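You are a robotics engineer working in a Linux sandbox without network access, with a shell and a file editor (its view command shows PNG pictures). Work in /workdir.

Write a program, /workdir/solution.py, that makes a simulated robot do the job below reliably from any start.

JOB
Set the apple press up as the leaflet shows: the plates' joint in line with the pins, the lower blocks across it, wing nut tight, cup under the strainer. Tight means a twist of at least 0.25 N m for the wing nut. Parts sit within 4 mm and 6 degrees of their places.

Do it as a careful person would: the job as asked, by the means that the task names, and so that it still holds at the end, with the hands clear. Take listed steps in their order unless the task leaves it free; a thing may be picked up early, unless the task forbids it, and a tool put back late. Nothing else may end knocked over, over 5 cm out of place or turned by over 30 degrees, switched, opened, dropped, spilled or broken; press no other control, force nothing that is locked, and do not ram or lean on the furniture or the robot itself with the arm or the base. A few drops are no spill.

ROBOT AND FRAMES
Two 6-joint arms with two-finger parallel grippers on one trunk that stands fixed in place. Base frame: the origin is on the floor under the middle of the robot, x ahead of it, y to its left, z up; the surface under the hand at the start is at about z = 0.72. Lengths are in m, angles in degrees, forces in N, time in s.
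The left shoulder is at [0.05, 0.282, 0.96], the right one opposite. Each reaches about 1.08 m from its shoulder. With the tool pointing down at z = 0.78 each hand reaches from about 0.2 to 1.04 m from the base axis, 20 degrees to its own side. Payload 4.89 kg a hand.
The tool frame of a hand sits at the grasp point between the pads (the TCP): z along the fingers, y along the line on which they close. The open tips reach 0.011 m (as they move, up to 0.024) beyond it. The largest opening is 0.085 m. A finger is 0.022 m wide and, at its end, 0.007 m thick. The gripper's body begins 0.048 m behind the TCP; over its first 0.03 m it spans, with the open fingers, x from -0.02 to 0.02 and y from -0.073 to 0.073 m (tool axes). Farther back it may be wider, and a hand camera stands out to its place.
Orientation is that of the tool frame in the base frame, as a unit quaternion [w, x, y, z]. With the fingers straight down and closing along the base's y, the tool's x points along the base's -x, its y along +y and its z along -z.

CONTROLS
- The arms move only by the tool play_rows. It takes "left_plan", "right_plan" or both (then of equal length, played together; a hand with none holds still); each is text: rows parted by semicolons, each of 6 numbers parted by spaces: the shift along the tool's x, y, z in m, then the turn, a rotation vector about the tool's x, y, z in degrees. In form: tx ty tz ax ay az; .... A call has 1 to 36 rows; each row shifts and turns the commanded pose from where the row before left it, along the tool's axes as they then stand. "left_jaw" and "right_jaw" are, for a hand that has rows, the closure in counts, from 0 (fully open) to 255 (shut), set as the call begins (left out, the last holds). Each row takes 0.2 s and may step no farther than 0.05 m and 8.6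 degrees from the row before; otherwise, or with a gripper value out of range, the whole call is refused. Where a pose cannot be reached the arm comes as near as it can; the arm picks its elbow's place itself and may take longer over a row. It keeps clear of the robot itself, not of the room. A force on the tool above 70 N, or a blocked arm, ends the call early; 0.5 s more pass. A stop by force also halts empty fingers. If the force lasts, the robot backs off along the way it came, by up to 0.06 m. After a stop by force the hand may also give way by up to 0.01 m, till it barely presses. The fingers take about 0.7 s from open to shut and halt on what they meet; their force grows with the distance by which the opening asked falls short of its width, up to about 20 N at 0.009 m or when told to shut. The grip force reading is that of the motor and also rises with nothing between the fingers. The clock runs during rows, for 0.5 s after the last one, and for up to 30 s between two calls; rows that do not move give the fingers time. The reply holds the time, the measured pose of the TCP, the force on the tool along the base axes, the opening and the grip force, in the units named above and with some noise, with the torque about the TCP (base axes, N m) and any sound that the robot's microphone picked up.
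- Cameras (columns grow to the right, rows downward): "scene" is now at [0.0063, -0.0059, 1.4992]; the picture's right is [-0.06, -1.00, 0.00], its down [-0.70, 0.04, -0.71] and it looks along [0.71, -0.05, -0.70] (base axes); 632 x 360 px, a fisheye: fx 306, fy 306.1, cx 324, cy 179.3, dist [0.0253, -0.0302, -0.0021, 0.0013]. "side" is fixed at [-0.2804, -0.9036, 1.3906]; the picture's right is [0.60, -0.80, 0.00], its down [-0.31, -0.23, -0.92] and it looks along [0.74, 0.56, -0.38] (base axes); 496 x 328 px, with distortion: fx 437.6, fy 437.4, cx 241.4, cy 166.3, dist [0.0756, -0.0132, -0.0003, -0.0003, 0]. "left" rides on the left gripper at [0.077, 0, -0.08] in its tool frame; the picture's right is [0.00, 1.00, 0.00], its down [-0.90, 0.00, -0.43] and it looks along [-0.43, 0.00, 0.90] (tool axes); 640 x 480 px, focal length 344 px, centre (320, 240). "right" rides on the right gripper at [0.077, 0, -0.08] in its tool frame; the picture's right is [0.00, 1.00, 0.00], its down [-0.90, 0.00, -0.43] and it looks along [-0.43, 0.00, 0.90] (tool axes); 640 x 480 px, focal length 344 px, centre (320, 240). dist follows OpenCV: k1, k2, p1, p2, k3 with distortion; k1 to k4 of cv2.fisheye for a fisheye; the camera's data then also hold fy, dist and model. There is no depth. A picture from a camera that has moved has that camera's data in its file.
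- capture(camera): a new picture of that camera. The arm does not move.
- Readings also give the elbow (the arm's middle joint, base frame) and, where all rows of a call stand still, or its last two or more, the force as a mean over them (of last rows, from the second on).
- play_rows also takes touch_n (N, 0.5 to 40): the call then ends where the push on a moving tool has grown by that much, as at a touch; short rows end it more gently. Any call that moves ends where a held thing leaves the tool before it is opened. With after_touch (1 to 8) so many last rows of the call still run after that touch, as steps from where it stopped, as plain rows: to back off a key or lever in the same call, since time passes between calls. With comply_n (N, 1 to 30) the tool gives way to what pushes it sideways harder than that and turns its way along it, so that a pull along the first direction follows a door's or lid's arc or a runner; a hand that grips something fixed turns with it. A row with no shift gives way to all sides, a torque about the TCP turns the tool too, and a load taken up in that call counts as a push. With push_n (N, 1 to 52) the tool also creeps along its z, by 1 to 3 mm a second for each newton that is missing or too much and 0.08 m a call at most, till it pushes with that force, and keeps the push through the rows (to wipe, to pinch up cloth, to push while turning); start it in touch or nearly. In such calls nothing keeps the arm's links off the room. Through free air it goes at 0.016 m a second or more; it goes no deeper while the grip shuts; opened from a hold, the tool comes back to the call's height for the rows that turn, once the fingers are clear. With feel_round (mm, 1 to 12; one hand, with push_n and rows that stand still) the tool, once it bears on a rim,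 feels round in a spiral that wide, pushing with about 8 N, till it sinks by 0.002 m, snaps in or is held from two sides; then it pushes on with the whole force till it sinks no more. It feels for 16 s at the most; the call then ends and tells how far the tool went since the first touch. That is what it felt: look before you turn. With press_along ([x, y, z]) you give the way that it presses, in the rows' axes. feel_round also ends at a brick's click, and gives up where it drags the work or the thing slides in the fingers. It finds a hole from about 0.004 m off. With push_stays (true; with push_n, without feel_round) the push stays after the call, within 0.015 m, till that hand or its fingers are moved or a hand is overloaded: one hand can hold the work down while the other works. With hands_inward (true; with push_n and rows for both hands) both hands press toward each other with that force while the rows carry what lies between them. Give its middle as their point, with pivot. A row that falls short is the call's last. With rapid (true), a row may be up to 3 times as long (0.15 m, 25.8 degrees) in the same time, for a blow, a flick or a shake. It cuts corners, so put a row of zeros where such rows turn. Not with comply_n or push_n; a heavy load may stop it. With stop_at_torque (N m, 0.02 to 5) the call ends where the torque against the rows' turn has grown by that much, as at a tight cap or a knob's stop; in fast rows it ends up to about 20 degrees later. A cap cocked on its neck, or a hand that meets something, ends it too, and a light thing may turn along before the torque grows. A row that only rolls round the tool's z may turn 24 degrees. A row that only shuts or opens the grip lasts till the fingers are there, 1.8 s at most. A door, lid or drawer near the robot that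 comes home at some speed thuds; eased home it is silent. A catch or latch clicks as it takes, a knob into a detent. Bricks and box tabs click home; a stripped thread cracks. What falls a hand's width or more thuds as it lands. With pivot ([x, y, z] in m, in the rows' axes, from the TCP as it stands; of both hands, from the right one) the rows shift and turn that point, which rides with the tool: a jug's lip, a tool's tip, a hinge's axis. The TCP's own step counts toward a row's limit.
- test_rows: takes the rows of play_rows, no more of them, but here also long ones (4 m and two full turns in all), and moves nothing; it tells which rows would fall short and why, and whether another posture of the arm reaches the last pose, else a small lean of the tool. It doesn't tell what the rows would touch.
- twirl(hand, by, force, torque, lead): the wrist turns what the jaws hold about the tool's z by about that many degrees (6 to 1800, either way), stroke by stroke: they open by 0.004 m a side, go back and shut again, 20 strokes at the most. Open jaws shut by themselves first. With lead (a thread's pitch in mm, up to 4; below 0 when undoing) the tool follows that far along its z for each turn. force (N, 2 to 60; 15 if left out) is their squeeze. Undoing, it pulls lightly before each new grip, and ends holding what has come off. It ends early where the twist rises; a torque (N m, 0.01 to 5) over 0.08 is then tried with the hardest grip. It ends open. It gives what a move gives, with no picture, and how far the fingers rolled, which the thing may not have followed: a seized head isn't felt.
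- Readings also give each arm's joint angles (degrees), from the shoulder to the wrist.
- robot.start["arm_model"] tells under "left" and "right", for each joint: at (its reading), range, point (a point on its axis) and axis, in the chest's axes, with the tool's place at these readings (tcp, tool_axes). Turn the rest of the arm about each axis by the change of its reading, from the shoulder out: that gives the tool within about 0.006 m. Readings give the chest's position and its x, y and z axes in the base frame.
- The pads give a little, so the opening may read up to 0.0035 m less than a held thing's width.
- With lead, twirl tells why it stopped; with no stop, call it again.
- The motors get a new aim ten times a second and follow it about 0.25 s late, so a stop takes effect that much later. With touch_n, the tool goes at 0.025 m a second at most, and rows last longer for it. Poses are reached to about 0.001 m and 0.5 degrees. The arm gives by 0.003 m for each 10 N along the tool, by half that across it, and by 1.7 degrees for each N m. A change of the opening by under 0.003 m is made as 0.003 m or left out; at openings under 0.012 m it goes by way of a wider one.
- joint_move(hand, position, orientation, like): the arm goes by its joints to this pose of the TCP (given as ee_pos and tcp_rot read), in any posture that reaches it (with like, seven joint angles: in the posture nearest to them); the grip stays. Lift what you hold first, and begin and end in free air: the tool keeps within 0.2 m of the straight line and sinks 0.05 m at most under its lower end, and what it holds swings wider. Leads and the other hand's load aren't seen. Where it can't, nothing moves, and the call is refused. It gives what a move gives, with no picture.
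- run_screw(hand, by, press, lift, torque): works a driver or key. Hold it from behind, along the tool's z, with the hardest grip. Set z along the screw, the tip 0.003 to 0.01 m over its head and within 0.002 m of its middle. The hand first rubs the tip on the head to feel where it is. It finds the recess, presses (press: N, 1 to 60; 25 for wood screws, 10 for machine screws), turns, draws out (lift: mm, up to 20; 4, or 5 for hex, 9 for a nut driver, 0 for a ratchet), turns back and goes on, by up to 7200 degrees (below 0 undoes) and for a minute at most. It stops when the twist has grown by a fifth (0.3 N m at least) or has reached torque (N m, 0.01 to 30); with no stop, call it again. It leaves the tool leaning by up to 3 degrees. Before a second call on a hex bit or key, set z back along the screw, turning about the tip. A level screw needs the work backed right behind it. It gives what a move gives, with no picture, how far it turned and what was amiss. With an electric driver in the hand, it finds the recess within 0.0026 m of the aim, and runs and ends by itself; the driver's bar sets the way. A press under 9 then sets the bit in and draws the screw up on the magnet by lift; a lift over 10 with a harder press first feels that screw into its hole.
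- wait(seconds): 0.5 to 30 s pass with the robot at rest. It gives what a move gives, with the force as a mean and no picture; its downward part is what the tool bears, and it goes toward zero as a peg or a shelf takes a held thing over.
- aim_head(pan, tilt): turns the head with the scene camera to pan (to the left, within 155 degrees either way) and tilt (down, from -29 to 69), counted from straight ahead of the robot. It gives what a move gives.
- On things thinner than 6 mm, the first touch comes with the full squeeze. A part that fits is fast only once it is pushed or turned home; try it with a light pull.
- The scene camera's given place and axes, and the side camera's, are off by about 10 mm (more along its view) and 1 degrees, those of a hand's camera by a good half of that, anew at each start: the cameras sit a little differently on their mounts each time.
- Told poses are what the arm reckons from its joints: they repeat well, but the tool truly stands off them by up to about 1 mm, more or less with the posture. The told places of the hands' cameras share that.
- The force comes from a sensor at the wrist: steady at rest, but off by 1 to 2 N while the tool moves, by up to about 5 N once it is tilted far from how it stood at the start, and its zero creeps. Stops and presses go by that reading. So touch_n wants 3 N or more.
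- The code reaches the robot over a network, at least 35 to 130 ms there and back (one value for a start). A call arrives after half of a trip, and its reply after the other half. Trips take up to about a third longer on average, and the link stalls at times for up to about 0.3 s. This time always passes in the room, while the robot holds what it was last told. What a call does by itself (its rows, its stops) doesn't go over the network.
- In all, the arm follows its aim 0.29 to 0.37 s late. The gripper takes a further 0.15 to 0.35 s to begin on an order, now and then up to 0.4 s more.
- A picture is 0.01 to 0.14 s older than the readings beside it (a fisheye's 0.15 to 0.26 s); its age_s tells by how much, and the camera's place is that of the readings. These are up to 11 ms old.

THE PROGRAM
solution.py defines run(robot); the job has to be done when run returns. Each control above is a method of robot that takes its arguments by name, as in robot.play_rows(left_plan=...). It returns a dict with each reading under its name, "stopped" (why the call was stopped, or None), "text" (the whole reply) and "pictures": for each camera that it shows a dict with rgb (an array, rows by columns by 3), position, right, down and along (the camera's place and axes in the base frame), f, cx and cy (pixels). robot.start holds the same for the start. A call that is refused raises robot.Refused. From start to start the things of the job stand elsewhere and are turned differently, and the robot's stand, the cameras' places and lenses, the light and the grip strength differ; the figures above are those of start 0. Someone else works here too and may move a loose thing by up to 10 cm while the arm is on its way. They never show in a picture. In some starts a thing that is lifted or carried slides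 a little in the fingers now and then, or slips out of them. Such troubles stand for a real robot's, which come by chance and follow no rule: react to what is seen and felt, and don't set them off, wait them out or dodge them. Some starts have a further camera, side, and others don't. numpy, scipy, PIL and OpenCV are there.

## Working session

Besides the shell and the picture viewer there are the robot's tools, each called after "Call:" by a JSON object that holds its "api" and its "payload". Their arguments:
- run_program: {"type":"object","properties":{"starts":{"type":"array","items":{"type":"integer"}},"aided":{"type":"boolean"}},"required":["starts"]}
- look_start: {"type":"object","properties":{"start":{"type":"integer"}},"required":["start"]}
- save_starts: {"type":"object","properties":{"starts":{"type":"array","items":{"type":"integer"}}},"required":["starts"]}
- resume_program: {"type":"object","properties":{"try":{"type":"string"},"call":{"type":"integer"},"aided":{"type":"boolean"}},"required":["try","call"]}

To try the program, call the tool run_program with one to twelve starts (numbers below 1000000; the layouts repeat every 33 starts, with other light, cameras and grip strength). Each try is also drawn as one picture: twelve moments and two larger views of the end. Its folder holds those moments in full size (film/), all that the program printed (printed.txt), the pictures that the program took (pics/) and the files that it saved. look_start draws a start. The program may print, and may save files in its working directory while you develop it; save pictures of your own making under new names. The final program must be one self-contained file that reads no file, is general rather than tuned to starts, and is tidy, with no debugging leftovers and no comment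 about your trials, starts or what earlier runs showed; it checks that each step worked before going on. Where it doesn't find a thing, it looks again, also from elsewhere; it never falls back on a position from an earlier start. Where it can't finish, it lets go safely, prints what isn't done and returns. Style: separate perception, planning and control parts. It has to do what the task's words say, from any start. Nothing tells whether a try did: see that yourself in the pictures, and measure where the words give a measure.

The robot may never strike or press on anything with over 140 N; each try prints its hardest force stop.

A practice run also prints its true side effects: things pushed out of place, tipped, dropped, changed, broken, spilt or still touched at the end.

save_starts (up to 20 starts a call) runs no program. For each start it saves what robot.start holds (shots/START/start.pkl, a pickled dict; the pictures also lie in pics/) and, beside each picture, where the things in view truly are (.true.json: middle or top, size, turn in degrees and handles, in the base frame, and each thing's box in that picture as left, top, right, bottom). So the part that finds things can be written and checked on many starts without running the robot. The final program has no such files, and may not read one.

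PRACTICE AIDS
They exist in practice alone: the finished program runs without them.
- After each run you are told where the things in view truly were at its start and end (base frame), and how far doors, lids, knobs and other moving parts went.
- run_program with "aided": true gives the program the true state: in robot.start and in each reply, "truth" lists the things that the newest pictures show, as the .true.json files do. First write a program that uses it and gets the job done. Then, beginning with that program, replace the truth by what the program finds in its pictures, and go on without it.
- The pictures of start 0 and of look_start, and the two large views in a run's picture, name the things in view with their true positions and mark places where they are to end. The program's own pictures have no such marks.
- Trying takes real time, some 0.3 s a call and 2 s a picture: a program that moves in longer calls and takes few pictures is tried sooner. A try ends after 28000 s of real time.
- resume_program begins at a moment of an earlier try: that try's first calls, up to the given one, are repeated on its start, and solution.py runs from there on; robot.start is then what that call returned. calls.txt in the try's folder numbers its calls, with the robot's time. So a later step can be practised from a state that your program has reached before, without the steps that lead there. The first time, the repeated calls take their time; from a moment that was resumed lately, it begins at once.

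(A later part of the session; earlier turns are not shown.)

```bash
cd /workdir; cat src/g_plans.py
```

```text
# =============================================================================
# Planning: seats, holds, carries and views
# =============================================================================

WIDTHS = {"pin": 0.015, "plate": 0.014, "block": 0.022, "disc": 0.038, "washer": 0.034, "nut": 0.032,
          "strainer": 0.043, "cup": 0.055}
GRIP_HEIGHTS = {  # how far down the fingers come beside a part; the usual height first
    "pin": (0.054, 0.0565), "plate": (0.016, 0.020), "block": (0.008, 0.012), "disc": (0.0078, 0.0105),
    "washer": (0.0018,), "nut": (0.005, 0.0125), "strainer": (0.0138,), "cup": (0.016, 0.025)}
WING_SPAN = 0.078  # the width of a nut that lies on its side
SHAFT_WIDTH = 0.0065
OPENING, RELEASE = 0.013, 0.007  # how much wider than a thing the jaws are to take it, and to let it go
HOVER, LIFT, RETREAT = 0.07, 0.04, 0.055
THREAD_START, NUT_HOME = 0.2425, 0.230  # the heights of the nut's foot as it takes the thread, and when it is tight
THREAD_STROKE = 70  # how far the holding hand starts it
CRANK_RADIUS, WING_LEAD = 0.033, 25  # where the fingers push a wing, and how far it then is ahead of them


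@dataclass(eq=False)
class Seat:
    """Where a part is to go. Each way is a list of offsets that lead to it, all in the press's frame."""
    name: str
    kind: str
    at: np.ndarray
    ways: list
    period: float = 0  # the turn after which the part sits just as well; 0 for any
    slack: float = 0  # the part is let go so far above the seat
    leeway: float = 0.006  # a part that touches less than so far above that point has gone in
    stroke: float = 0  # the part is then turned so far clockwise
    threaded: bool = False  # a hole or the screw keeps the part in line
    covered: bool = False  # the hand has to leave the way it came
    final: bool = True

    def miss(self, press, at):
        """How far a part at a pose is from the seat, as a share of what the job allows."""
        off = inverse(variant_like(press @ self.at, at, self.period)) @ at
        middle = middle_of(SHAPES[self.kind])
        shift = (carry(off, middle) - middle) * ((0.6, 0.6, 0.8) if self.threaded else 1)
        return max(length(shift) / 0.004, length(turn_of(off)) / 6)


def from_outside(angle, out, rise):
    return [[(*(out * heading(angle)), rise + 0.012), (0, 0, rise)]]


def from_sides(angle, aside, out, rise):
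    """Ways that ask for less reach than the one from outside."""
    return [[(*(out * heading(angle) + aside * heading(angle + side)), rise + 0.012), (*(out * heading(angle)), rise), (0, 0, rise)]
            for side in (90, -90)]


def on_screw(name, kind, z, **more):
    ways = [[(0, 0, SCREW_TOP + 0.018 - z), (0, 0, SCREW_TOP + 0.004 - z)]]
    return Seat(name, kind, upright(z=z), ways, leeway=max(THREAD_START - 0.004 - z, 0.0028), threaded=True, **more)


def stopover(part):
    """How a part is put down on the way. One that is upside down is let go so that it tips onto its side."""
    if part.kind in ("nut", "strainer") and lean_of(part.at) > 120:
        return Rest.tipped(part.kind, (90, 0, 0) if part.kind == "nut" else (0, 74, 0))
    lying = part.kind == "pin" or (part.kind == "cup" and lean_of(part.at) > 45)
    return OVERTURNED[part.kind][0] if lying else UPRIGHT[part.kind]


def on_table(kind, at, period):
    return Seat(f"the {kind} on a free spot", kind, at, [[(0, 0, HOVER), (0, 0, 0.016)]], period and 360,
                leeway=HOVER, final=False)


STEPS = [  # in the leaflet's order
    [Seat(f"the pin {side} the spout", "pin", upright(x, 0, 0.105), [[(0, 0, 0.076), (0, 0, 0.056)]],
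          slack=0.005, leeway=0.004, threaded=True)
     for side, x in (("by", LUG_OFFSET), ("opposite", -LUG_OFFSET))],
    [Seat(f"the {side} half plate", "plate", upright(0, 0, 0.145, yaw),
          from_outside(yaw + 90, 0.035, 0.03) + from_sides(yaw + 90, 0.1, 0.011, 0.031), 360)
     for side, yaw in (("rear", 0), ("front", 180))],
    [Seat(f"the {side} lower block", "block", upright(*(0.033 * heading(a)), 0.159, 90), from_outside(a, 0.025, 0.024), 180)
     for side, a in (("right", 0), ("left", 180))],
    [Seat(f"the {side} upper block", "block", upright(*(0.033 * heading(a)), 0.181, 0),
          from_outside(a, 0.025, 0.012) + from_sides(a, 0.08, 0, 0.008), 180)
     for side, a in (("rear", 90), ("front", 270))],
    [on_screw("the pressure disc", "disc", 0.203, slack=0.002)],
    [on_screw("the washer", "washer", 0.221)],
    [on_screw("the wing nut", "nut", THREAD_START, stroke=THREAD_STROKE)],
    [Seat("the strainer", "strainer", upright(RING_OFFSET, 0, 0.0685), from_outside(0, 0.025, 0.034))],
    [Seat("the cup", "cup", upright(RING_OFFSET, 0, 0.012),
          [[(*(0.085 * heading(a)), 0.028), (*(0.07 * heading(a)), 0.0035), (0, 0, 0.0035)] for a in (-75, -50, -25, 0, 25, 50)],
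          covered=True)],
]


@dataclass
class Hold:
    """How the tool stands in a part's frame while it holds the part."""
    tool: np.ndarray
    contact: np.ndarray
    cost: float
    width: float
    cramped: bool = False

    @property
    def gap(self):
        """The opening with which the hand comes down."""
        return min(self.width + (RELEASE if self.cramped else OPENING), WIDEST)

    def short_of(self, grasps, distance):
        """Poses on the way to some grasps: above them, or in a cramped place back along the fingers."""
        return grasps @ pose((0, 0, -1.3 * distance)) if self.cramped else pose((0, 0, distance)) @ grasps


def hold_from_above(width, place, yaw, pitch, lead, cost=0.0, cramped=False):
    """A hold with the fingers down to a place; if they lean, their tips are so much ahead of it."""
    ahead = place[:2] + lead * np.clip(pitch / 25, -1, 1) * heading(yaw)
    tip = (*ahead, place[2] + 0.011 * abs(np.sin(np.radians(pitch))))
    cost += (pitch / (32 if pitch > 0 or cramped else 22)) ** 2
    return Hold(tip_pose(tip, yaw, pitch, width), np.add(place, (0, 0, 0.005)), cost, width, cramped)


def righting_holds(part):
    """The holds for a part that lies so that none of its usual ones is open; else None."""
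    kind = part.kind
    if kind in ("nut", "strainer", "cup") and lean_of(part.at) > 120:
        height = corners_of(SHAPES[kind])[:, 2].max()
        width, across, low = (WING_SPAN, 90, 0.004) if kind == "nut" else (WIDTHS[kind], 0, max(height - 0.032, 0.0015))
        holds = [hold_from_above(width, (0, 0, low), across + yaw, pitch, 0.002, cramped=True)
                 for yaw in (0, 180) for pitch in range(-44, 65, 4)]
        flip = pose((0, 0, height), (180, 0, 0))
        return [replace(hold, tool=flip @ hold.tool, contact=carry(flip, hold.contact)) for hold in holds]
    if kind == "nut" and lean_of(part.at) > 60:
        return [hold_from_above(WING_SPAN, (0, 0, 0.004), bearing(part.at[2, :2]), pitch, 0.006, cramped=True)
                for pitch in range(-60, 61, 5)]
    return None


def lying_pin_holds(cramped):
    """The holds on a pin that lies with its x axis down: by its head, and in a cramped place by its shaft too."""
    def hold(x, z, pitch, cost, middle=0.058, width=WIDTHS["pin"]):
        return Hold(tip_pose((x, 0, z), 0, pitch, width), np.array([0, 0, middle]), cost, width, cramped)

    holds = [hold(x, z, pitch, (pitch / 32) ** 2)
             for x, z, pitch in ((-0.002, 0.052, 42), (-0.001, 0.0525, 52), (0.0005, 0.054, 62))]
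    places = [(0.0048, 0.058, 0, WIDTHS["pin"]), (0.002, 0.058, 0.56, WIDTHS["pin"]),
              (0.0035, 0.034, 1.5, SHAFT_WIDTH), (0.0023, 0.018, 2, SHAFT_WIDTH)]
    more = [hold(x - 0.011 * abs(np.sin(np.radians(lean))), middle + along + 0.006 * np.clip(lean / 30, -1, 1),
                 85 + lean, cost + (lean / 32) ** 2 + 50 * abs(along), middle, width)
            for x, middle, cost, width in places for lean in range(-56, 57, 8) for along in (-0.006, 0, 0.006) if cramped]
    return holds + more + [replace(hold, tool=hold.tool @ upright(yaw=180)) for hold in more]


@cache
def holds_of(kind, cramped=False):
    """The ways to hold a kind of part, but for those that follow from its symmetry.

    The set for cramped places is finer, leans farther, and comes down with a narrower opening.
    """
    width = WIDTHS[kind]

    def hold(x, y, lowest, yaw, pitch, lead=0.007, cost=0.0):
        return hold_from_above(width, (x, y, lowest), yaw, pitch, lead, cost, cramped)

    pitches = range(-60, 61, 6) if cramped else (-25, -12, 0, 10, 20, 30, 40, 48)
    heights = GRIP_HEIGHTS[kind] if cramped or kind in ("pin", "cup") else GRIP_HEIGHTS[kind][:1]
    yaws = (0, 5, 10) if cramped else (0,)
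    if kind == "pin":
        return [hold(0, 0, z, yaw, pitch, cost=120 * (z - heights[0]))
                for z in heights for yaw in yaws for pitch in pitches] + lying_pin_holds(cramped)
    if kind == "plate":
        return [hold(0, KNOB_OFFSET, z, yaw + step, pitch, 0.005)
                for z in heights for yaw in yaws for step in range(0, 360, 15) for pitch in (*pitches, 55)]
    if kind == "block":
        return [hold(x, 0, z, 0, pitch, 0, 0.6 * (x / 0.03) ** 2) for z in heights for x in np.arange(-0.033, 0.034, 0.0055)
                for pitch in (*pitches, 55) if abs(x - 0.008 * np.tan(np.radians(pitch))) < 0.0345]
    if kind == "cup":
        pitches = (*pitches, *range(68, 125, 8)) if cramped else (*pitches[2:], 56)
        return [hold(0, 0, z, yaw, pitch, 0.009, -0.5 * (pitch / 32) ** 2)
                for z in heights for yaw in yaws for pitch in pitches]
    if kind == "nut" and cramped:
        yaws = (-15, 0, 15)
    return [hold(0, 0, z, yaw, pitch) for z in heights for yaw in yaws for pitch in pitches]


def tools_of(holds):
    return np.array([hold.tool for hold in holds])


def variants(at, period):
    """The poses that are as good as one, for a thing that is the same after a turn about its own axis."""
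    return np.array([at @ upright(yaw=yaw) for yaw in np.arange(0, 360, period or 15)])


def variant_like(at, other, period):
    """The variant of a pose that is most like another pose."""
    yaw = yaw_of(inverse(at) @ other)
    return at @ upright(yaw=yaw - wrapped(yaw, period) if period else yaw)


def stations(seat, press, goal, way):
    """The poses that a part takes along a way to its goal, in the base frame."""
    return [shifted(goal, *(press[:3, :3] @ offset)) for offset in [*way, (0, 0, seat.slack)]]


@dataclass
class Carry:
    """How an arm takes a part to a seat. source and goal are poses of the part."""
    arm: object
    part: Part
    hold: Hold
    source: np.ndarray
    seat: Seat
    goal: np.ndarray
    way: list
    cost: float
    lift: np.ndarray = None  # the shift that takes the part clear of where it lay
    gripped: np.ndarray = None  # the pose of the part in the tool's frame, as the fingers shut on it
    held: np.ndarray = None  # that pose as it is reckoned now

    def route(self, press):
        """The poses of the tool along the way."""
        return [at @ inverse(self.held) for at in stations(self.seat, press, self.goal, self.way)]

    def way_out(self, press, tool):
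        """The poses by which the empty hand leaves the seat."""
        return self.route(press)[-2::-1] if self.seat.covered else [tool @ pose((0, 0, -RETREAT))]


@dataclass
class Crank:
    """How an arm's shut fingers go round the screw behind a wing of the nut. Turns count clockwise from the start."""
    arm: object
    nut: np.ndarray  # the pose of the nut at the start
    home: float  # the height at which it is due to tighten
    yaw: float
    pitch: float

    @property
    def centre(self):
        return self.nut[:2, 3]

    @property
    def start(self):
        """The bearing from the screw at which the fingers come down: midway between the wings, on the near side."""
        return self.yaw + 180 + wrapped(yaw_of(self.nut) + 90 - self.yaw, 180)

    @property
    def travel(self):
        return 360 * (self.nut[2, 3] - self.home) / THREAD_PITCH

    def nut_at(self, turned):
        spun = turned - 90 + WING_LEAD
        return shifted(self.nut @ upright(yaw=-spun), z=-min(spun, self.travel) / 360 * THREAD_PITCH)

    def tool(self, turned, rise=0.0):
        place = self.centre + CRANK_RADIUS * heading(self.start - turned)
        return tip_pose((*place, self.nut_at(turned)[2, 3] + 0.0192 + rise), self.yaw, self.pitch, 0)

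    def turn(self, tool):
        """How far a tool has gone round, but for whole turns."""
        return self.start - bearing(carry(tool, (0, 0, tip_reach(0)))[:2] - self.centre)


class Planner:
    """Chooses among arms, holds and ways by what the scene leaves free."""

    def __init__(self, scene, arms):
        self.scene, self.arms = scene, arms
        self.homes = {arm: home_pose(arm.kinematics, scene.press) for arm in arms}
        self.failed = []  # the carries that did not work out

    def distrust(self, arm, kind, hold=None):
        """The extra cost of an arm, and more so of a hold, that has failed on a kind of part more than once."""
        failed = [plan for plan in self.failed if plan.arm is arm and plan.part.kind == kind]
        return 1.2 * len(failed[1:]) + 0.5 * sum(plan.hold is hold for plan in failed[1:])

    def partner_body(self, arm):
        """The room that the other arm takes up. While one arm moves, the other is at home, unless it holds a part."""
        other = arm.partner
        return resting_body(other.kinematics, other.aim if other.holding else self.homes[other])

    def obstacles(self, arm, but=None):
        return Obstacles(self.scene.press, [*self.scene.bodies(but), TRUNK], [self.partner_body(arm)])

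    def headroom(self, but=None):
        """How high over the table a hand travels, since the loose things may have been moved."""
        tops = [carry(part.at, corners_of(SHAPES[part.kind]))[:, 2].max() - self.scene.floor
                for part in self.scene.loose() if part is not but]
        return min(max([0.035, *tops]), 0.07) + 0.012

    def travel(self, arm, start, end, gap, part=None, held=None):
        """A path for a hand that is empty or holds a part; None if there is none."""
        obstacles = self.obstacles(arm, part)
        for cramped in (False, True):
            more = gripper_cloud(arm.gap, cramped) if part is None else load_cloud(SHAPES[part.kind], held)
            path = plan_travel(arm.kinematics, obstacles, start, end, np.vstack([gripper_cloud(gap, cramped), more]),
                               0.075 if part is None else self.headroom(part), stay_low=part is not None)
            if path is not None:
                return path
        return None

    @staticmethod
    def costs(arm, tools, cloud=None, obstacles=None):
        """The cost of each of many sequences of tool poses: strain and lack of room. Without obstacles, strain alone."""
        flat = tools.reshape(-1, 4, 4)
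        strain, roll, balls = arm.kinematics.solve(flat)
        costs = strain.reshape(tools.shape[:-2]).max(-1)
        costs[np.ptp(roll.reshape(tools.shape[:-2]), axis=-1) > 150] = np.inf
< truncated lines 306-364 >
...  tools, found = tools_of(holds), []
        for arm in self.arms:
            obstacles = self.obstacles(arm, parts[0] if len(parts) == 1 else None)
            places = [self.place_options(arm, seat, holds, obstacles) for seat in seats]
            for part in parts:
                sources = variants(part.at, PERIODS.get(part.kind, 0))
                picks = self.pick_costs(arm, sources, holds, self.obstacles(arm, part))
                picks += 0.1 * np.linalg.norm((sources[:, None] @ tools)[..., :3, :3] - arm.aim[:3, :3], axis=(2, 3))
                for seat, options in zip(seats, places):
                    for k, (cost, goal, way) in enumerate(options):
                        cost += picks[:, k].min() + 0.3 * apart(arm.aim, part.at) + self.distrust(arm, part.kind, holds[k])
                        if np.isfinite(cost):
                            found.append(Carry(arm, part, holds[k], sources[picks[:, k].argmin()], seat, goal, way, cost))
        return sorted(found, key=lambda option: option.cost)

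    def passable(self, option):
        """Whether there is a path to the part, and with it to the start of its way. Settles how the part is lifted."""
        arm, part, hold = option.arm, option.part, option.hold
        grasp, held = option.source @ hold.tool, inverse(hold.tool)
        entry = stations(option.seat, self.scene.press, option.goal, option.way)[0] @ hold.tool
        hover, hand, obstacles = hold.short_of(grasp, HOVER), gripper_cloud(hold.gap, True), self.obstacles(arm, part)
        if not obstacles.leave_room(hand, [hover]) or self.travel(arm, arm.aim, hover, hold.gap) is None:
            return False
        loaded = np.vstack([hand, load_cloud(SHAPES[part.kind], held)])
        slants = [[grasp @ pose((0, 0, -back)) for back in np.arange(0.02, far, 0.02)] for far in (0.07, 0.11, 0.15)]
        for way in [[shifted(grasp, z=LIFT)], *slants]:
            if obstacles.leave_room(loaded, way) and self.travel(arm, way[-1], entry, hold.width, part, held) is not None:
                option.lift = (way[-1] - grasp)[:3, 3]
                return True
        return False

    def free_spots(self, near, but=None):
        """Places on the table with room all round, in the press's frame; those that suit some points best first."""
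        press = self.scene.press
        spots = lattice(np.arange(-0.44, 0.5, 0.03), np.arange(-0.27, 0.2, 0.03), [0.008])
        points = carry(press, spots)
        room = np.min([distance_to(body, points) for body in self.scene.bodies(but)], axis=0)
        room = np.minimum(room, np.linalg.norm(spots[:, :2], axis=1) - 0.12)
        costs = sum(np.abs(np.linalg.norm(points[:, :2] - base[:2], axis=1) - 0.66) for base in near)
        costs = costs + 0.3 * np.linalg.norm(spots[:, :2], axis=1) + 3 * np.maximum(0.11 - room, 0)
        chosen = []
        for k in np.argsort(costs):
            if room[k] > 0.075 and all(length(spots[k] - other) > 0.07 for other in chosen):
                chosen.append(spots[k])
        return [upright(x, y) for x, y, _ in chosen[:5]]

    def staged(self, part, seats, holds):
        """The carries that take a part to a free spot from which it can go on to a seat, the best first."""
        kind, press, found = part.kind, self.scene.press, []
        rest, period = stopover(part).at, stopover(part).period
        righting = righting_holds(Part(kind, rest))
        usual = righting or holds_of(kind)
        sources = variants(part.at, PERIODS.get(kind, 0))
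        picks = {arm: self.pick_costs(arm, sources, holds, self.obstacles(arm, part)) for arm in self.arms}
        places = {arm: np.zeros(1) if righting else self.place_costs(arm, part, seats, usual) for arm in self.arms}
        for first, second in itertools.product(self.arms, repeat=2):
            if np.isinf(picks[first].min()) or np.isinf(places[second].min()):
                continue
            for spot in self.free_spots([first.kinematics.base, second.kinematics.base], part):
                goals = variants(press @ spot, 0) @ rest
                there = self.pick_costs(first, goals, holds, None) + picks[first].min(0) - [hold.cost for hold in holds]
                onward = (self.pick_costs(second, goals, usual, None) + places[second]).min(1)
                onward = np.tile(onward.reshape(-1, period // 15 or 1).min(0), 360 // (period or 15))
                total = there + onward[:, None] + 0.5 * length(spot[:2, 3]) + self.distrust(second, kind)
                for turned, k in zip(*np.unravel_index(np.argsort(total, axis=None)[:6], total.shape)):
                    seat = on_table(kind, inverse(press) @ goals[turned], period)
                    cost, goal, way = self.place_options(first, seat, [holds[k]], self.obstacles(first, part))[0]
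                    source = sources[picks[first][:, k].argmin()]
                    if np.isfinite(total[turned, k] + cost):
                        found.append(Carry(first, part, holds[k], source, seat, goal, way, total[turned, k] + cost + 2.0))
        return sorted(found, key=lambda option: option.cost)

    def landings(self, arm, kind):
        """Seats on free spots of the table, for a part that has to be put down."""
        return [on_table(kind, spot @ upright(yaw=yaw) @ rest.at, rest.period)
                for spot in self.free_spots([arm.kinematics.base])[:3]
                for rest in (UPRIGHT[kind], *OVERTURNED.get(kind, [])[:kind == "pin"])
                for yaw in range(0, 360 if rest.period else 1, 30)]

    def to_table(self, part, seats, holds):
        return next(filter(self.passable, self.staged(part, seats, holds)[:25]), None)

    def best_carry(self, parts, seats, holds):
        best = next(filter(self.passable, self.direct(parts, seats, holds)[:25]), None)
        if best is None or (best.cost > 4.0 and parts[0].kind != "pin"):
            options = [option for part in parts for option in self.staged(part, seats, holds)
                       if best is None or option.cost < best.cost]
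            return next(filter(self.passable, sorted(options, key=lambda option: option.cost)[:25]), best)
        return best

    def next_carry(self, parts, seats):
        """The best way to bring one of some parts to one of some seats, or nearer to it; None if there is none."""
        if holds := righting_holds(parts[0]):
            return self.to_table(parts[0], seats, holds)
        best = self.best_carry(parts, seats, holds_of(parts[0].kind))
        for part in parts:
            if best is None and (holds := self.cramped_holds(part)):
                best = self.best_carry([part], seats, holds)
        return best

    def strokes(self, arm, part, way):
        """The ways in which shut fingers can drag a part by a level vector: their costs, and where they set down."""
        spots = carry(part.at, middle_of(SHAPES[part.kind])) + np.outer((0, 0.013, 0.033), unit(way))
        spots[:, 2] = top_of([part.body], spots)[0]
        out = bearing(spots[0] - arm.kinematics.base)
        tools = [tip_pose(spot + (*(0.01 * np.cos(np.radians(pitch)) * heading(out + yaw) * np.sign(pitch)),
                                  0.003 + 0.011 * np.sin(np.radians(abs(pitch)))), out + yaw, pitch, 0)
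                 for spot in spots[np.isfinite(spots[:, 2])]
                 for yaw, pitch in lattice(range(-180, 180, 15), (-50, -35, 0, 20, 35, 50))]
        offsets = [(0, 0, HOVER), (0, 0, 0.03), (0, 0, 0), way / 2, way, way + (0, 0, 0.03), way + (0, 0, HOVER)]
        paths = np.array([[shifted(tool, *offset) for offset in offsets] for tool in tools]).reshape(-1, len(offsets), 4, 4)
        tips = lattice((-0.011, 0.011), np.linspace(-0.007, 0.007, 7), [tip_reach(0)], [0.002])
        cloud = np.vstack([gripper_cloud(0), tips])
        costs = self.costs(arm, paths, cloud, self.obstacles(arm, part)) if tools else []
        return [(cost + 3 * (1 + tool[2, 2]), tool) for cost, tool in zip(costs, tools) if np.isfinite(cost)]

    def drag(self, part):
        """How to drag a part to where a hand can take it: an arm, where it sets down, and a level vector; or None."""
        holds = righting_holds(part) or holds_of(part.kind, cramped=part.kind == "pin")
        cloud = load_cloud(SHAPES[part.kind], np.eye(4))
        obstacles, found = {arm: self.obstacles(arm, part) for arm in self.arms}, []
        for distance, angle in lattice((0.04, 0.08), range(0, 360, 20)):
            way = np.array([*(distance * heading(angle)), 0])
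            places = np.array([shifted(part.at, *(share * way + (0, 0, 0.003))) for share in np.linspace(0.2, 1.2, 6)])
            free = obstacles[self.arms[0]].clearance(spread_out(places, cloud)).min() > 0
            if free and self.scene.inland(places[-1]) > 0.1:
                sources = variants(shifted(part.at, *way), PERIODS.get(part.kind, 0))
                pick = min(self.pick_costs(arm, sources, holds, obstacles[arm]).min() for arm in self.arms)
                found += [(cost + pick, arm, tool, way) for arm in self.arms if np.isfinite(pick)
                          for cost, tool in self.strokes(arm, part, way)]
        found.sort(key=lambda option: option[0])
        return next(((arm, tool, way) for _, arm, tool, way in found[:30]
                     if self.travel(arm, arm.aim, shifted(tool, z=HOVER), 0) is not None), None)

    def reroute(self, plan, seats):
        """Suits a carry to how its part now lies in the hand. It stays as it is while that works, else it gets the
        best way to one of some seats. Returns whether there is any."""
        same = replace(plan.seat, at=inverse(self.scene.press) @ plan.goal, ways=[plan.way], period=360)
        holds, obstacles = [replace(plan.hold, tool=inverse(plan.held))], self.obstacles(plan.arm)
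        if plan.seat in seats and np.isfinite(self.place_options(plan.arm, same, holds, obstacles)[0][0]):
            return True
        options = [(*self.place_options(plan.arm, seat, holds, obstacles)[0], seat) for seat in seats]
        cost, *best = min(options, key=lambda option: option[0], default=(np.inf,))
        if np.isfinite(cost):
            plan.goal, plan.way, plan.seat = best
        return bool(np.isfinite(cost))

    def side_view(self, arm, body, across, hiding, keenness=1):
        """A path to where a hand's camera shows a body well, and much along a direction; None if there is none."""
        middle, points = carry(body[1], middle_of(body[0])), carry(body[1], outline_of(body[0]))
        options = lattice(range(0, 360, 15), (0, 15, 30, 45), (0.19, 0.25, 0.32, 0.4))
        cameras = np.array([pose(middle, (tool_pose(middle, yaw, pitch) @ CAMERA_IN_TOOL)[:3, :3]) @ pose((0, 0, -away))
                            for yaw, pitch, away in options])
        tools = cameras @ inverse(CAMERA_IN_TOOL)
        costs = self.costs(arm, tools[:, None], gripper_cloud(WIDEST) + (0, 0, 0, 0.015), self.obstacles(arm))
        gains = np.abs(cameras[:, :3, 2] @ across) ** keenness * 0.4 / (0.2 + options[:, 2]) - 0.1 * costs
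        for k in np.flatnonzero(gains > 0):
            rays = points - cameras[k, :3, 3]
            gains[k] *= np.mean(cast(cameras[k, :3, 3], unit(rays), hiding)[0] > np.linalg.norm(rays, axis=1) - 0.004) + 0.1
        paths = (self.travel(arm, arm.aim, tools[k], WIDEST) for k in np.argsort(-gains)[:12] if gains[k] > 0.1)
        return next(filter(None, paths), None)

    def crank(self, arm, nut):
        """The best way for an arm to crank the nut; None if it has none."""
        centre, out = self.scene.press[:2, 3], bearing(self.scene.press[:2, 3] - arm.kinematics.base[:2])
        options = lattice(out + np.array([-30, 0, 30]), (0, 10, 18, 26))
        tips = [(*(centre + CRANK_RADIUS * heading(a)), self.scene.floor + z)
                for a in range(0, 360, 60) for z in (NUT_HOME + 0.018, THREAD_START + 0.042)]
        tools = np.array([[tip_pose(tip, yaw, pitch, 0) for tip in tips] for yaw, pitch in options])
        costs = self.costs(arm, tools, gripper_cloud(0), self.obstacles(arm, nut)) + (options[:, 1] / 25) ** 2
        best = Crank(arm, nut.at, self.scene.floor + NUT_HOME, *options[costs.argmin()])
        return best if np.isfinite(costs.min()) else None


class Lookout:
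    """Chooses the poses from which an arm's camera looks over the table."""

    def __init__(self, arm, planner):
        base, press = arm.kinematics.base, planner.scene.press
        places = carry(press, lattice(np.arange(-0.5, 0.6, 0.07), np.arange(-0.42, 0.3, 0.07), (0.32, 0.39)))
        places = places[np.abs(np.linalg.norm(places[:, :2] - base[:2], axis=1) - 0.66) < 0.3]
        tools = np.array([tool_pose(place, bearing(place - base) + yaw, pitch)
                          for place in places for yaw in (-90, -45, 0, 45, 90) for pitch in (-20, 0, 18)])
        costs = Planner.costs(arm, tools[:, None])
        tools = tools[costs < 1.5]
        clouds = np.concatenate([spread_out(tools, gripper_cloud(WIDEST)[::7]), arm.kinematics.solve(tools)[2]], axis=1)
        self.tools = tools[Obstacles(press, [TRUNK, planner.partner_body(arm)]).clearance(clouds) >= Obstacles.FAR]
        self.cameras = self.tools @ CAMERA_IN_TOOL
        self.used = []

    def quality(self, cameras, points, hiding=None):
        """How well each camera shows each point, from 0 to 1."""
        offsets = points - cameras[:, None, :3, 3]
        x, y, z = np.einsum("nji,npj->inp", cameras[:, :3, :3], offsets)
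        framed = (np.abs(x) < 0.82 * z) & (np.abs(y) < 0.6 * z) & ((y < 0.12 * z) | (np.abs(x) < 0.24 * z))
        reach = np.linalg.norm(offsets, axis=2)
        quality = framed * np.clip((-offsets[..., 2] / reach - 0.5) / 0.28, 0, 1) * np.clip((0.85 - reach) / 0.3, 0, 1)
        for row, camera, rays, ends in zip(quality, cameras, offsets, reach) if hiding else []:
            row *= cast(camera[:3, 3], unit(rays), hiding)[0] > ends
        return quality

    def best(self, points, wanted, hiding):
        """The gain, the tool pose and the qualities of the view that adds most to what is wanted of some points."""
        novelty = np.ones(len(self.tools))
        for tool in self.used:
            difference = (np.linalg.norm((self.cameras - tool @ CAMERA_IN_TOOL)[:, :3, 3], axis=1) / 0.22
                          + np.linalg.norm((self.tools - tool)[:, :3, :3], axis=(1, 2)) / 5)
            novelty = np.minimum(novelty, np.clip(difference, 0, 1))
        some = np.flatnonzero(wanted > 0.05)
        some = some[::len(some) // 150 + 1]

        def gains(indices, hiding):
            quality = self.quality(self.cameras[indices], points[some], hiding)
            return np.minimum(quality, wanted[some]).sum(1) * novelty[indices] / max(len(some), 1)

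        indices = np.argsort(-gains(np.arange(len(self.tools)), None))[:400:2]
        exact = gains(indices, hiding)
        best = indices[exact.argmax()]
        return exact.max(), self.tools[best], self.quality(self.cameras[best:best + 1], points, hiding)[0]
```

```bash
cd /workdir; sed -n 298,368p src/g_plans.py; cat src/f_reach.py
```

```text
    @staticmethod
    def costs(arm, tools, cloud=None, obstacles=None):
        """The cost of each of many sequences of tool poses: strain and lack of room. Without obstacles, strain alone."""
        flat = tools.reshape(-1, 4, 4)
        strain, roll, balls = arm.kinematics.solve(flat)
        costs = strain.reshape(tools.shape[:-2]).max(-1)
        costs[np.ptp(roll.reshape(tools.shape[:-2]), axis=-1) > 150] = np.inf
        if obstacles is not None:
            count, reached = tools.shape[-3], np.flatnonzero(np.isfinite(costs))
            for some in np.array_split(reached, len(reached) // 60 + 1) if len(reached) else []:
                rows = (some[:, None] * count + np.arange(count)).ravel()
                clouds = np.concatenate([spread_out(flat[rows], cloud), balls[rows]], axis=1)
                room = obstacles.clearance(clouds).reshape(-1, count).min(1)
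                costs.flat[some] += np.where(room > 0, 1.5 * (1 - room / obstacles.FAR) ** 2, np.inf)
        return costs

    def pick_costs(self, arm, sources, holds, obstacles):
        """Costs by source and hold."""
        grasps = sources[:, None] @ tools_of(holds)
        tools = np.stack([holds[0].short_of(grasps, distance) for distance in (0, 0.025, HOVER)], axis=2)
        steep = np.where(grasps[..., 2, 2] < -0.45, 0, np.inf)
        cloud = gripper_cloud(holds[0].gap, holds[0].cramped)
        return self.costs(arm, tools, cloud, obstacles) + steep + [hold.cost for hold in holds]

    def still_free(self, plan):
        """Whether the hand can still come down on the part of a carry."""
        obstacles = self.obstacles(plan.arm, plan.part)
        tools = np.array([plan.hold.short_of(plan.source @ plan.hold.tool, distance) for distance in (0, 0.025, HOVER)])
        return np.isfinite(self.costs(plan.arm, tools[None], gripper_cloud(plan.hold.gap, True), obstacles)[0])

    def cramped_holds(self, part):
        """The best of the finer holds by which either arm can take a part."""
        holds, sources, chosen = holds_of(part.kind, cramped=True), variants(part.at, PERIODS.get(part.kind, 0)), set()
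        for arm in self.arms:
            costs = self.pick_costs(arm, sources, holds, self.obstacles(arm, part)).min(0)
            chosen.update(k for k in np.argsort(costs)[:30] if np.isfinite(costs[k]))
        return [holds[k] for k in sorted(chosen)]

    def place_options(self, arm, seat, holds, obstacles):
        """For each of some holds, the least cost at a seat; with its goal and way."""
        tools, cloud = tools_of(holds), gripper_cloud(min(holds[0].width + RELEASE, WIDEST))
        options = [(goal, way) for goal in variants(self.scene.press @ seat.at, seat.period) for way in seat.ways]
        costs = []
        for goal, way in options:
            route = stations(seat, self.scene.press, goal, way)
            route += [blend(*route[:2], 0.5), *(goal @ upright(yaw=-share * seat.stroke) for share in (0.5, 1) if seat.stroke)]
            paths = np.array(route) @ tools[:, None]
            if seat.covered:
                outward = unit(self.scene.press[:2, :2] @ way[0][:2])
                extra = np.where(unit(paths[:, 0, :2, 0]) @ outward < 0.97, np.inf, 0)
            else:
                last = goal @ upright(yaw=-seat.stroke) @ tools
                paths = np.concatenate([paths, (last @ pose((0, 0, -RETREAT)))[:, None]], axis=1)
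                extra = 0.2 * (len(way) - 2)
            costs.append(self.costs(arm, paths, cloud, obstacles) + extra)
        costs = np.array(costs)
        return [(costs[best, k], *options[best]) for k, best in enumerate(costs.argmin(0))]

    def place_costs(self, arm, part, seats, holds):
        """For each of some holds on a part, the least cost at any of some seats."""
        obstacles = self.obstacles(arm, part)
        return np.min([[cost for cost, _, _ in self.place_options(arm, seat, holds, obstacles)] for seat in seats], 0)

    def direct(self, parts, seats, holds):
        """The carries that take one of some parts of a kind straight to one of some seats, the best first."""
        tools, found = tools_of(holds), []
        for arm in self.arms:
            obstacles = self.obstacles(arm, parts[0] if len(parts) == 1 else None)
            places = [self.place_options(arm, seat, holds, obstacles) for seat in seats]
            for part in parts:
# =============================================================================
# Planning: reach and clearance
# =============================================================================

POINTING_DOWN = np.diag([-1.0, 1.0, -1.0])
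ROOM_LOW, ROOM_HIGH = np.array([-0.76, -2.0]), np.array([2.0, 0.53])  # where the arms may be, in the press's frame
TRUNK = [box("unknown", (-0.15, 0.17), (-0.52, 0.52), (0, 0.99), 0)], np.eye(4)


def tool_pose(place, yaw=0.0, pitch=0.0):
    """A tool pointing down with its camera behind it as seen along yaw, tipped forward by pitch."""
    return pose(place, turn((0, 0, yaw)) @ turn((0, -pitch, 0)) @ POINTING_DOWN)


def tip_pose(tip, yaw, pitch, gap):
    """The tool pose that brings the middle between the finger tips to a point."""
    return tool_pose(tip, yaw, pitch) @ pose((0, 0, -tip_reach(gap)))


def yaw_and_tilt(tool):
    """A tool's turn about the vertical, and the rotation vector of what remains."""
    rotation = tool[:3, :3] @ POINTING_DOWN
    _, _, z, w = Rotation.from_matrix(rotation).as_quat()
    yaw = wrapped(2 * np.degrees(np.arctan2(z, w)))
    return yaw, turn_of(turn((0, 0, -yaw)) @ rotation)


def gripper_cloud(gap, cramped=False):
    """Points on the gripper in the tool's frame; the fourth column is the room that each needs, less if cramped."""
    side, tip, knuckle = gap / 2, tip_reach(gap), 0.0634 + gap / 8

    def bar(half_width, a, b, count, room):
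        stations = np.linspace(a, b, count)
        return [(x, s * y, z, room) for x in np.linspace(-half_width, half_width, 3) for y, z in stations for s in (1, -1)]

    pads = lattice(np.linspace(-0.011, 0.011, 5), (side, side + 0.007, -side, -side - 0.007),
                   tip - np.array([0, 0.008, 0.02, 0.0375]), [0.001])
    cloud = np.vstack([
        pads,
        bar(0.009, (side + 0.0135, tip - 0.0065), (side + 0.0135, tip - 0.042), 4, 0.0015),
        bar(0.0135, (side + 0.02, tip - 0.042), (side + 0.032, tip - 0.048), 2, 0.003),
        bar(0.017, (side + 0.036, tip - 0.056), (knuckle, -0.075), 4, 0.005),
        bar(0.017, (knuckle - 0.002, -0.09), (0.045, -0.1), 3, 0.005),
        bar(0.0195, (side + 0.002, tip - 0.046), (0.004, -0.05), 4, 0.003),
        [(*(r * heading(a)), z, 0.008) for r, z in ((0.0375, -0.095), (0.0375, -0.12), (0.04, -0.15), (0.042, -0.18))
         for a in range(0, 360, 30)],
        lattice((-0.057, -0.04), (-0.017, 0, 0.017), (-0.125, -0.105, -0.085), [0.006]),
        lattice((0.05, 0.066, 0.082, 0.099), (-0.02, 0, 0.02), (-0.119, -0.1, -0.08), [0.006])])
    if cramped:
        cloud[:, 3] = np.minimum(cloud[:, 3], 0.002)
    return cloud


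def load_cloud(shape, held):
    """Points on a held thing, in the tool's frame."""
    points = carry(held, outline_of(shape))
    return np.c_[points, np.full(len(points), 0.001)]


def spread_out(tools, cloud):
    """A cloud at each of several tool poses."""
    points = np.einsum("nij,mj->nmi", tools[:, :3, :3], cloud[:, :3]) + tools[:, None, :3, 3]
    return np.concatenate([points, np.broadcast_to(cloud[:, 3:], (len(tools), len(cloud), 1))], axis=2)


class Kinematics:
    """One arm in its elbow-up posture."""

    UPPER, FORE = 0.425, 0.392

    def __init__(self, model, chest):
        points, axes, tcp = np.array(model["point"]), np.array(model["axis"]), np.array(model["tcp"])
        self.base = np.array(chest) + points[0]
        self.sense = float(np.sign(axes[0, 2]))
        self.offset = float((points[5] - points[0]) @ axes[1])
        self.wrist = float((points[5] - tcp) @ axes[5]) * self.sense
        self.hand = float((tcp - points[5]) @ np.array(model["tool_axes"])[:, 2])

    def swing(self, tools):
        wrist = tools[:, :2, 3] - self.hand * tools[:, :2, 2] - self.base[:2]
        return bearing(wrist) - np.degrees(np.arcsin(np.clip(self.offset / np.linalg.norm(wrist, axis=1), -1, 1)))

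    def solve(self, tools):
        """For tool poses: the strain of each (infinite if out of reach), the wrist's roll, and balls along the arm."""
        wrist = tools[:, :3, 3] - self.hand * tools[:, :3, 2] - self.base
        swing, flat = self.swing(tools), np.zeros(len(tools))
        ahead, left = np.c_[heading(swing), flat], np.c_[heading(swing + 90), flat]
        link = unit(np.cross(tools[:, :3, 2], left))
        knuckle = wrist - self.wrist * link
        out, rise = (knuckle * ahead).sum(1), knuckle[:, 2]
        cosine = np.clip((out ** 2 + rise ** 2 - self.UPPER ** 2 - self.FORE ** 2) / (2 * self.UPPER * self.FORE), -1, 1)
        bend = np.degrees(np.arccos(cosine))
        lift = np.arctan2(out, rise) - np.arctan2(self.FORE * np.sqrt(1 - cosine ** 2), self.UPPER + self.FORE * cosine)
        roll = np.degrees(np.arctan2((tools[:, :3, 1] * link).sum(1), -(tools[:, :3, 0] * link).sum(1)))
        sideways = np.abs((tools[:, :3, 2] * left).sum(1))
        reached = (bend > 14) & (bend < 146) & (np.abs(roll) < 168) & (sideways < 0.85) & (out > 0.08) & (lift > -1.0)
        strain = (np.maximum(36 - bend, 0) / 14) ** 2 + (np.maximum(bend - 130, 0) / 12) ** 2 + 0.6 * (roll / 130) ** 2
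        elbow = self.UPPER * (np.sin(lift)[:, None] * ahead + np.outer(np.cos(lift), (0, 0, 1)))
        forearm_end = knuckle - 0.95 * self.offset * left
        chain = [elbow + share * (forearm_end - elbow) for share in np.linspace(0, 1, 10)]
        chain += [(forearm_end + knuckle) / 2, knuckle, (knuckle + wrist) / 2, wrist, wrist + 0.04 * tools[:, :3, 2]]
        chain += [share * elbow + self.offset * left for share in (0.6, 0.8, 1.0)]
        balls = np.stack(chain, 1) + self.base
        return np.where(reached, strain, np.inf), roll, np.concatenate([balls, np.full((*balls.shape[:2], 1), 0.066)], 2)


def home_pose(kinematics, press):
    """Where an arm waits: drawn in, high, and turned aside from the press as far as the walls allow."""
    angles = bearing(press[:2, 3]) - kinematics.sense * np.array([40, 30, 20, 10, 0])
    homes = np.array([tool_pose((*(kinematics.base[:2] + 0.35 * heading(angle)), TABLE_HEIGHT + 0.39),
                                angle - 22 * kinematics.sense) for angle in angles])
    clear = Obstacles(press, []).clearance(kinematics.solve(homes)[2] + (0, 0, 0, 0.04)) > 0
    return homes[clear.argmax() if clear.any() else -1]


def resting_body(kinematics, tool):
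    """The room that a waiting arm takes up."""
    balls = kinematics.solve(tool[None])[2][0, :, :3]
    return [Round("unknown", 0.11, z - 0.11, z + 0.11, at=(x, y), spacing=0)
            for x, y, z in [*balls[:-3:3], *balls[-3:], carry(tool, (0, 0, -0.08))]], np.eye(4)


class Obstacles:
    """The table, the walls and some bodies. A hand may pass under the hanging ones."""

    FAR = 0.012

    def __init__(self, press, standing, hanging=()):
        self.press, self.floor, self.standing, self.bodies = press, press[2, 3], standing, [*standing, *hanging]
        self.boxes = [carry(at, corners_of(shape)) for shape, at in self.bodies]
        self.boxes = [(corners.min(0), corners.max(0)) for corners in self.boxes]

    def clearance(self, clouds):
        """The least room left around each of several clouds, up to FAR."""
        points, room = clouds[..., :3].reshape(-1, 3), clouds[..., 3].ravel()
        level = carry(inverse(self.press), points)
        walls = np.minimum(level[:, :2] - ROOM_LOW, ROOM_HIGH - level[:, :2]).min(1)
        gaps = np.minimum(walls, level[:, 2] + np.where(room <= 0.001, 0.0002, 0)) - room
        gaps[(room <= 0.0015) & (gaps > 0)] = self.FAR
        for body, (low, high) in zip(self.bodies, self.boxes):
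            near = np.flatnonzero(np.maximum(low - points, points - high).max(1) < room + self.FAR)
            if len(near):
                gaps[near] = np.minimum(gaps[near], distance_to(body, points[near]) - room[near])
        return np.minimum(gaps.reshape(len(clouds), -1).min(1), self.FAR)

    def leave_room(self, cloud, tools):
        """Whether a cloud is clear at some tool poses, and nothing hangs over it at the last."""
        tools = np.array([*tools, *(shifted(tools[-1], z=z) for z in np.arange(0.012, 0.1, 0.012))])
        return self.clearance(spread_out(tools, cloud)).min() > 0

    @cached_property
    def relief(self):
        """A map of the heights that a travelling hand has to stay over."""
        area = Area(self.press, (-0.9, -0.6), (0.9, 0.7), 0.005)
        points = area.points()
        heights = np.full(len(points), self.floor)
        for body, (low, high) in zip(self.standing, self.boxes):
            near = np.flatnonzero(np.maximum(low - points, points - high)[:, :2].max(1) < 0.005)
            if len(near):
                heights[near] = np.fmax(heights[near], top_of([body], points[near])[0])
        heights = heights.reshape(area.size[::-1]).astype(np.float32)
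        return area, [cv2.dilate(heights, cv2.getStructuringElement(cv2.MORPH_ELLIPSE, (n, n))) for n in (9, 27)]

    def shortfall(self, clouds, least):
        """How far each cloud has to rise to pass over everything, and over the least height."""
        area, (fine, coarse) = self.relief
        cells = np.round(carry(inverse(area.frame), clouds[..., :3])[..., :2] / area.cell).astype(int)
        columns, rows = np.clip(cells, 0, np.array(area.size) - 1).transpose(2, 0, 1)
        room = clouds[..., 3]
        ground = np.where(room > 0.03, coarse[rows, columns], fine[rows, columns])
        return (np.maximum(ground + 0.012, self.floor + least) + room - clouds[..., 2]).max(1)


def sweep_between(kinematics, start, end, bow):
    """Poses from start to end on an arc round the shoulder, bowed inward, with the wrist within its range."""
    ends = np.array([start, end])
    offsets = ends[:, :2, 3] - kinematics.base[:2]
    swings, (yaws, tilts) = kinematics.swing(ends), zip(*map(yaw_and_tilt, ends))
    values = np.c_[np.linalg.norm(offsets, axis=1), bearing(offsets), ends[:, 2, 3],
                   swings + wrapped(np.array(yaws) - swings), np.array(tilts)]
    change = np.abs(values[1] - values[0])
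    count = int(max((length(end[:3, 3] - start[:3, 3]) + 2 * bow) / 0.02, length(change[3:]) / 6)) + 2
    poses = []
    for share in np.linspace(0, 1, count):
        out, angle, z, yaw, *tilt = values[0] + share * (values[1] - values[0])
        place = kinematics.base[:2] + (out - bow * np.sin(np.pi * share) ** 0.7) * heading(angle)
        poses.append(pose((*place, z), turn((0, 0, yaw)) @ turn(tilt) @ POINTING_DOWN))
    return np.array(poses)


def plan_travel(kinematics, obstacles, start, end, cloud, least, stay_low=False):
    """Poses from start to end over the obstacles and at least so high over the table, or None."""
    best, least_cost = None, np.inf
    overstretched = np.isinf(kinematics.solve(start[None])[0][0])
    for bow in (0, 0.06, 0.14, 0.24):
        tools = sweep_between(kinematics, start, end, bow)
        steps = np.linalg.norm(np.diff(tools[:, :2, 3], axis=0), axis=1)
        run = np.r_[0, np.cumsum(steps)]
        if stay_low:
            tools[1:-1, 2, 3] = min(start[2, 3], end[2, 3])
        for _ in range(3):
            clouds = np.concatenate([spread_out(tools, cloud), kinematics.solve(tools)[2]], axis=1)
            needed = tools[:, 2, 3] + np.maximum(obstacles.shortfall(clouds, least), 0)
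            needed = (needed - 2.0 * np.abs(run[:, None] - run)).max(1)
            tools[:, 2, 3] = np.minimum(np.maximum.accumulate(needed), np.maximum.accumulate(needed[::-1])[::-1])
        strain, roll, balls = kinematics.solve(tools)
        cost = run[-1] + 2 * tools[:, 2, 3].max() + 0.02 * strain[min(3 * overstretched, len(run) - 1):].max()
        if cost < least_cost and np.abs(np.diff(roll)).max() < 40:
            if obstacles.clearance(np.concatenate([spread_out(tools, cloud), balls], axis=1)).min() > 0:
                best, least_cost = tools, cost
                if tools[:, 2, 3].max() <= max(tools[0, 2, 3], tools[-1, 2, 3]):
                    break
    return None if best is None else [best[0], best[0], *best[1:-1:1 if stay_low else 2], best[-1], best[-1], end]
```

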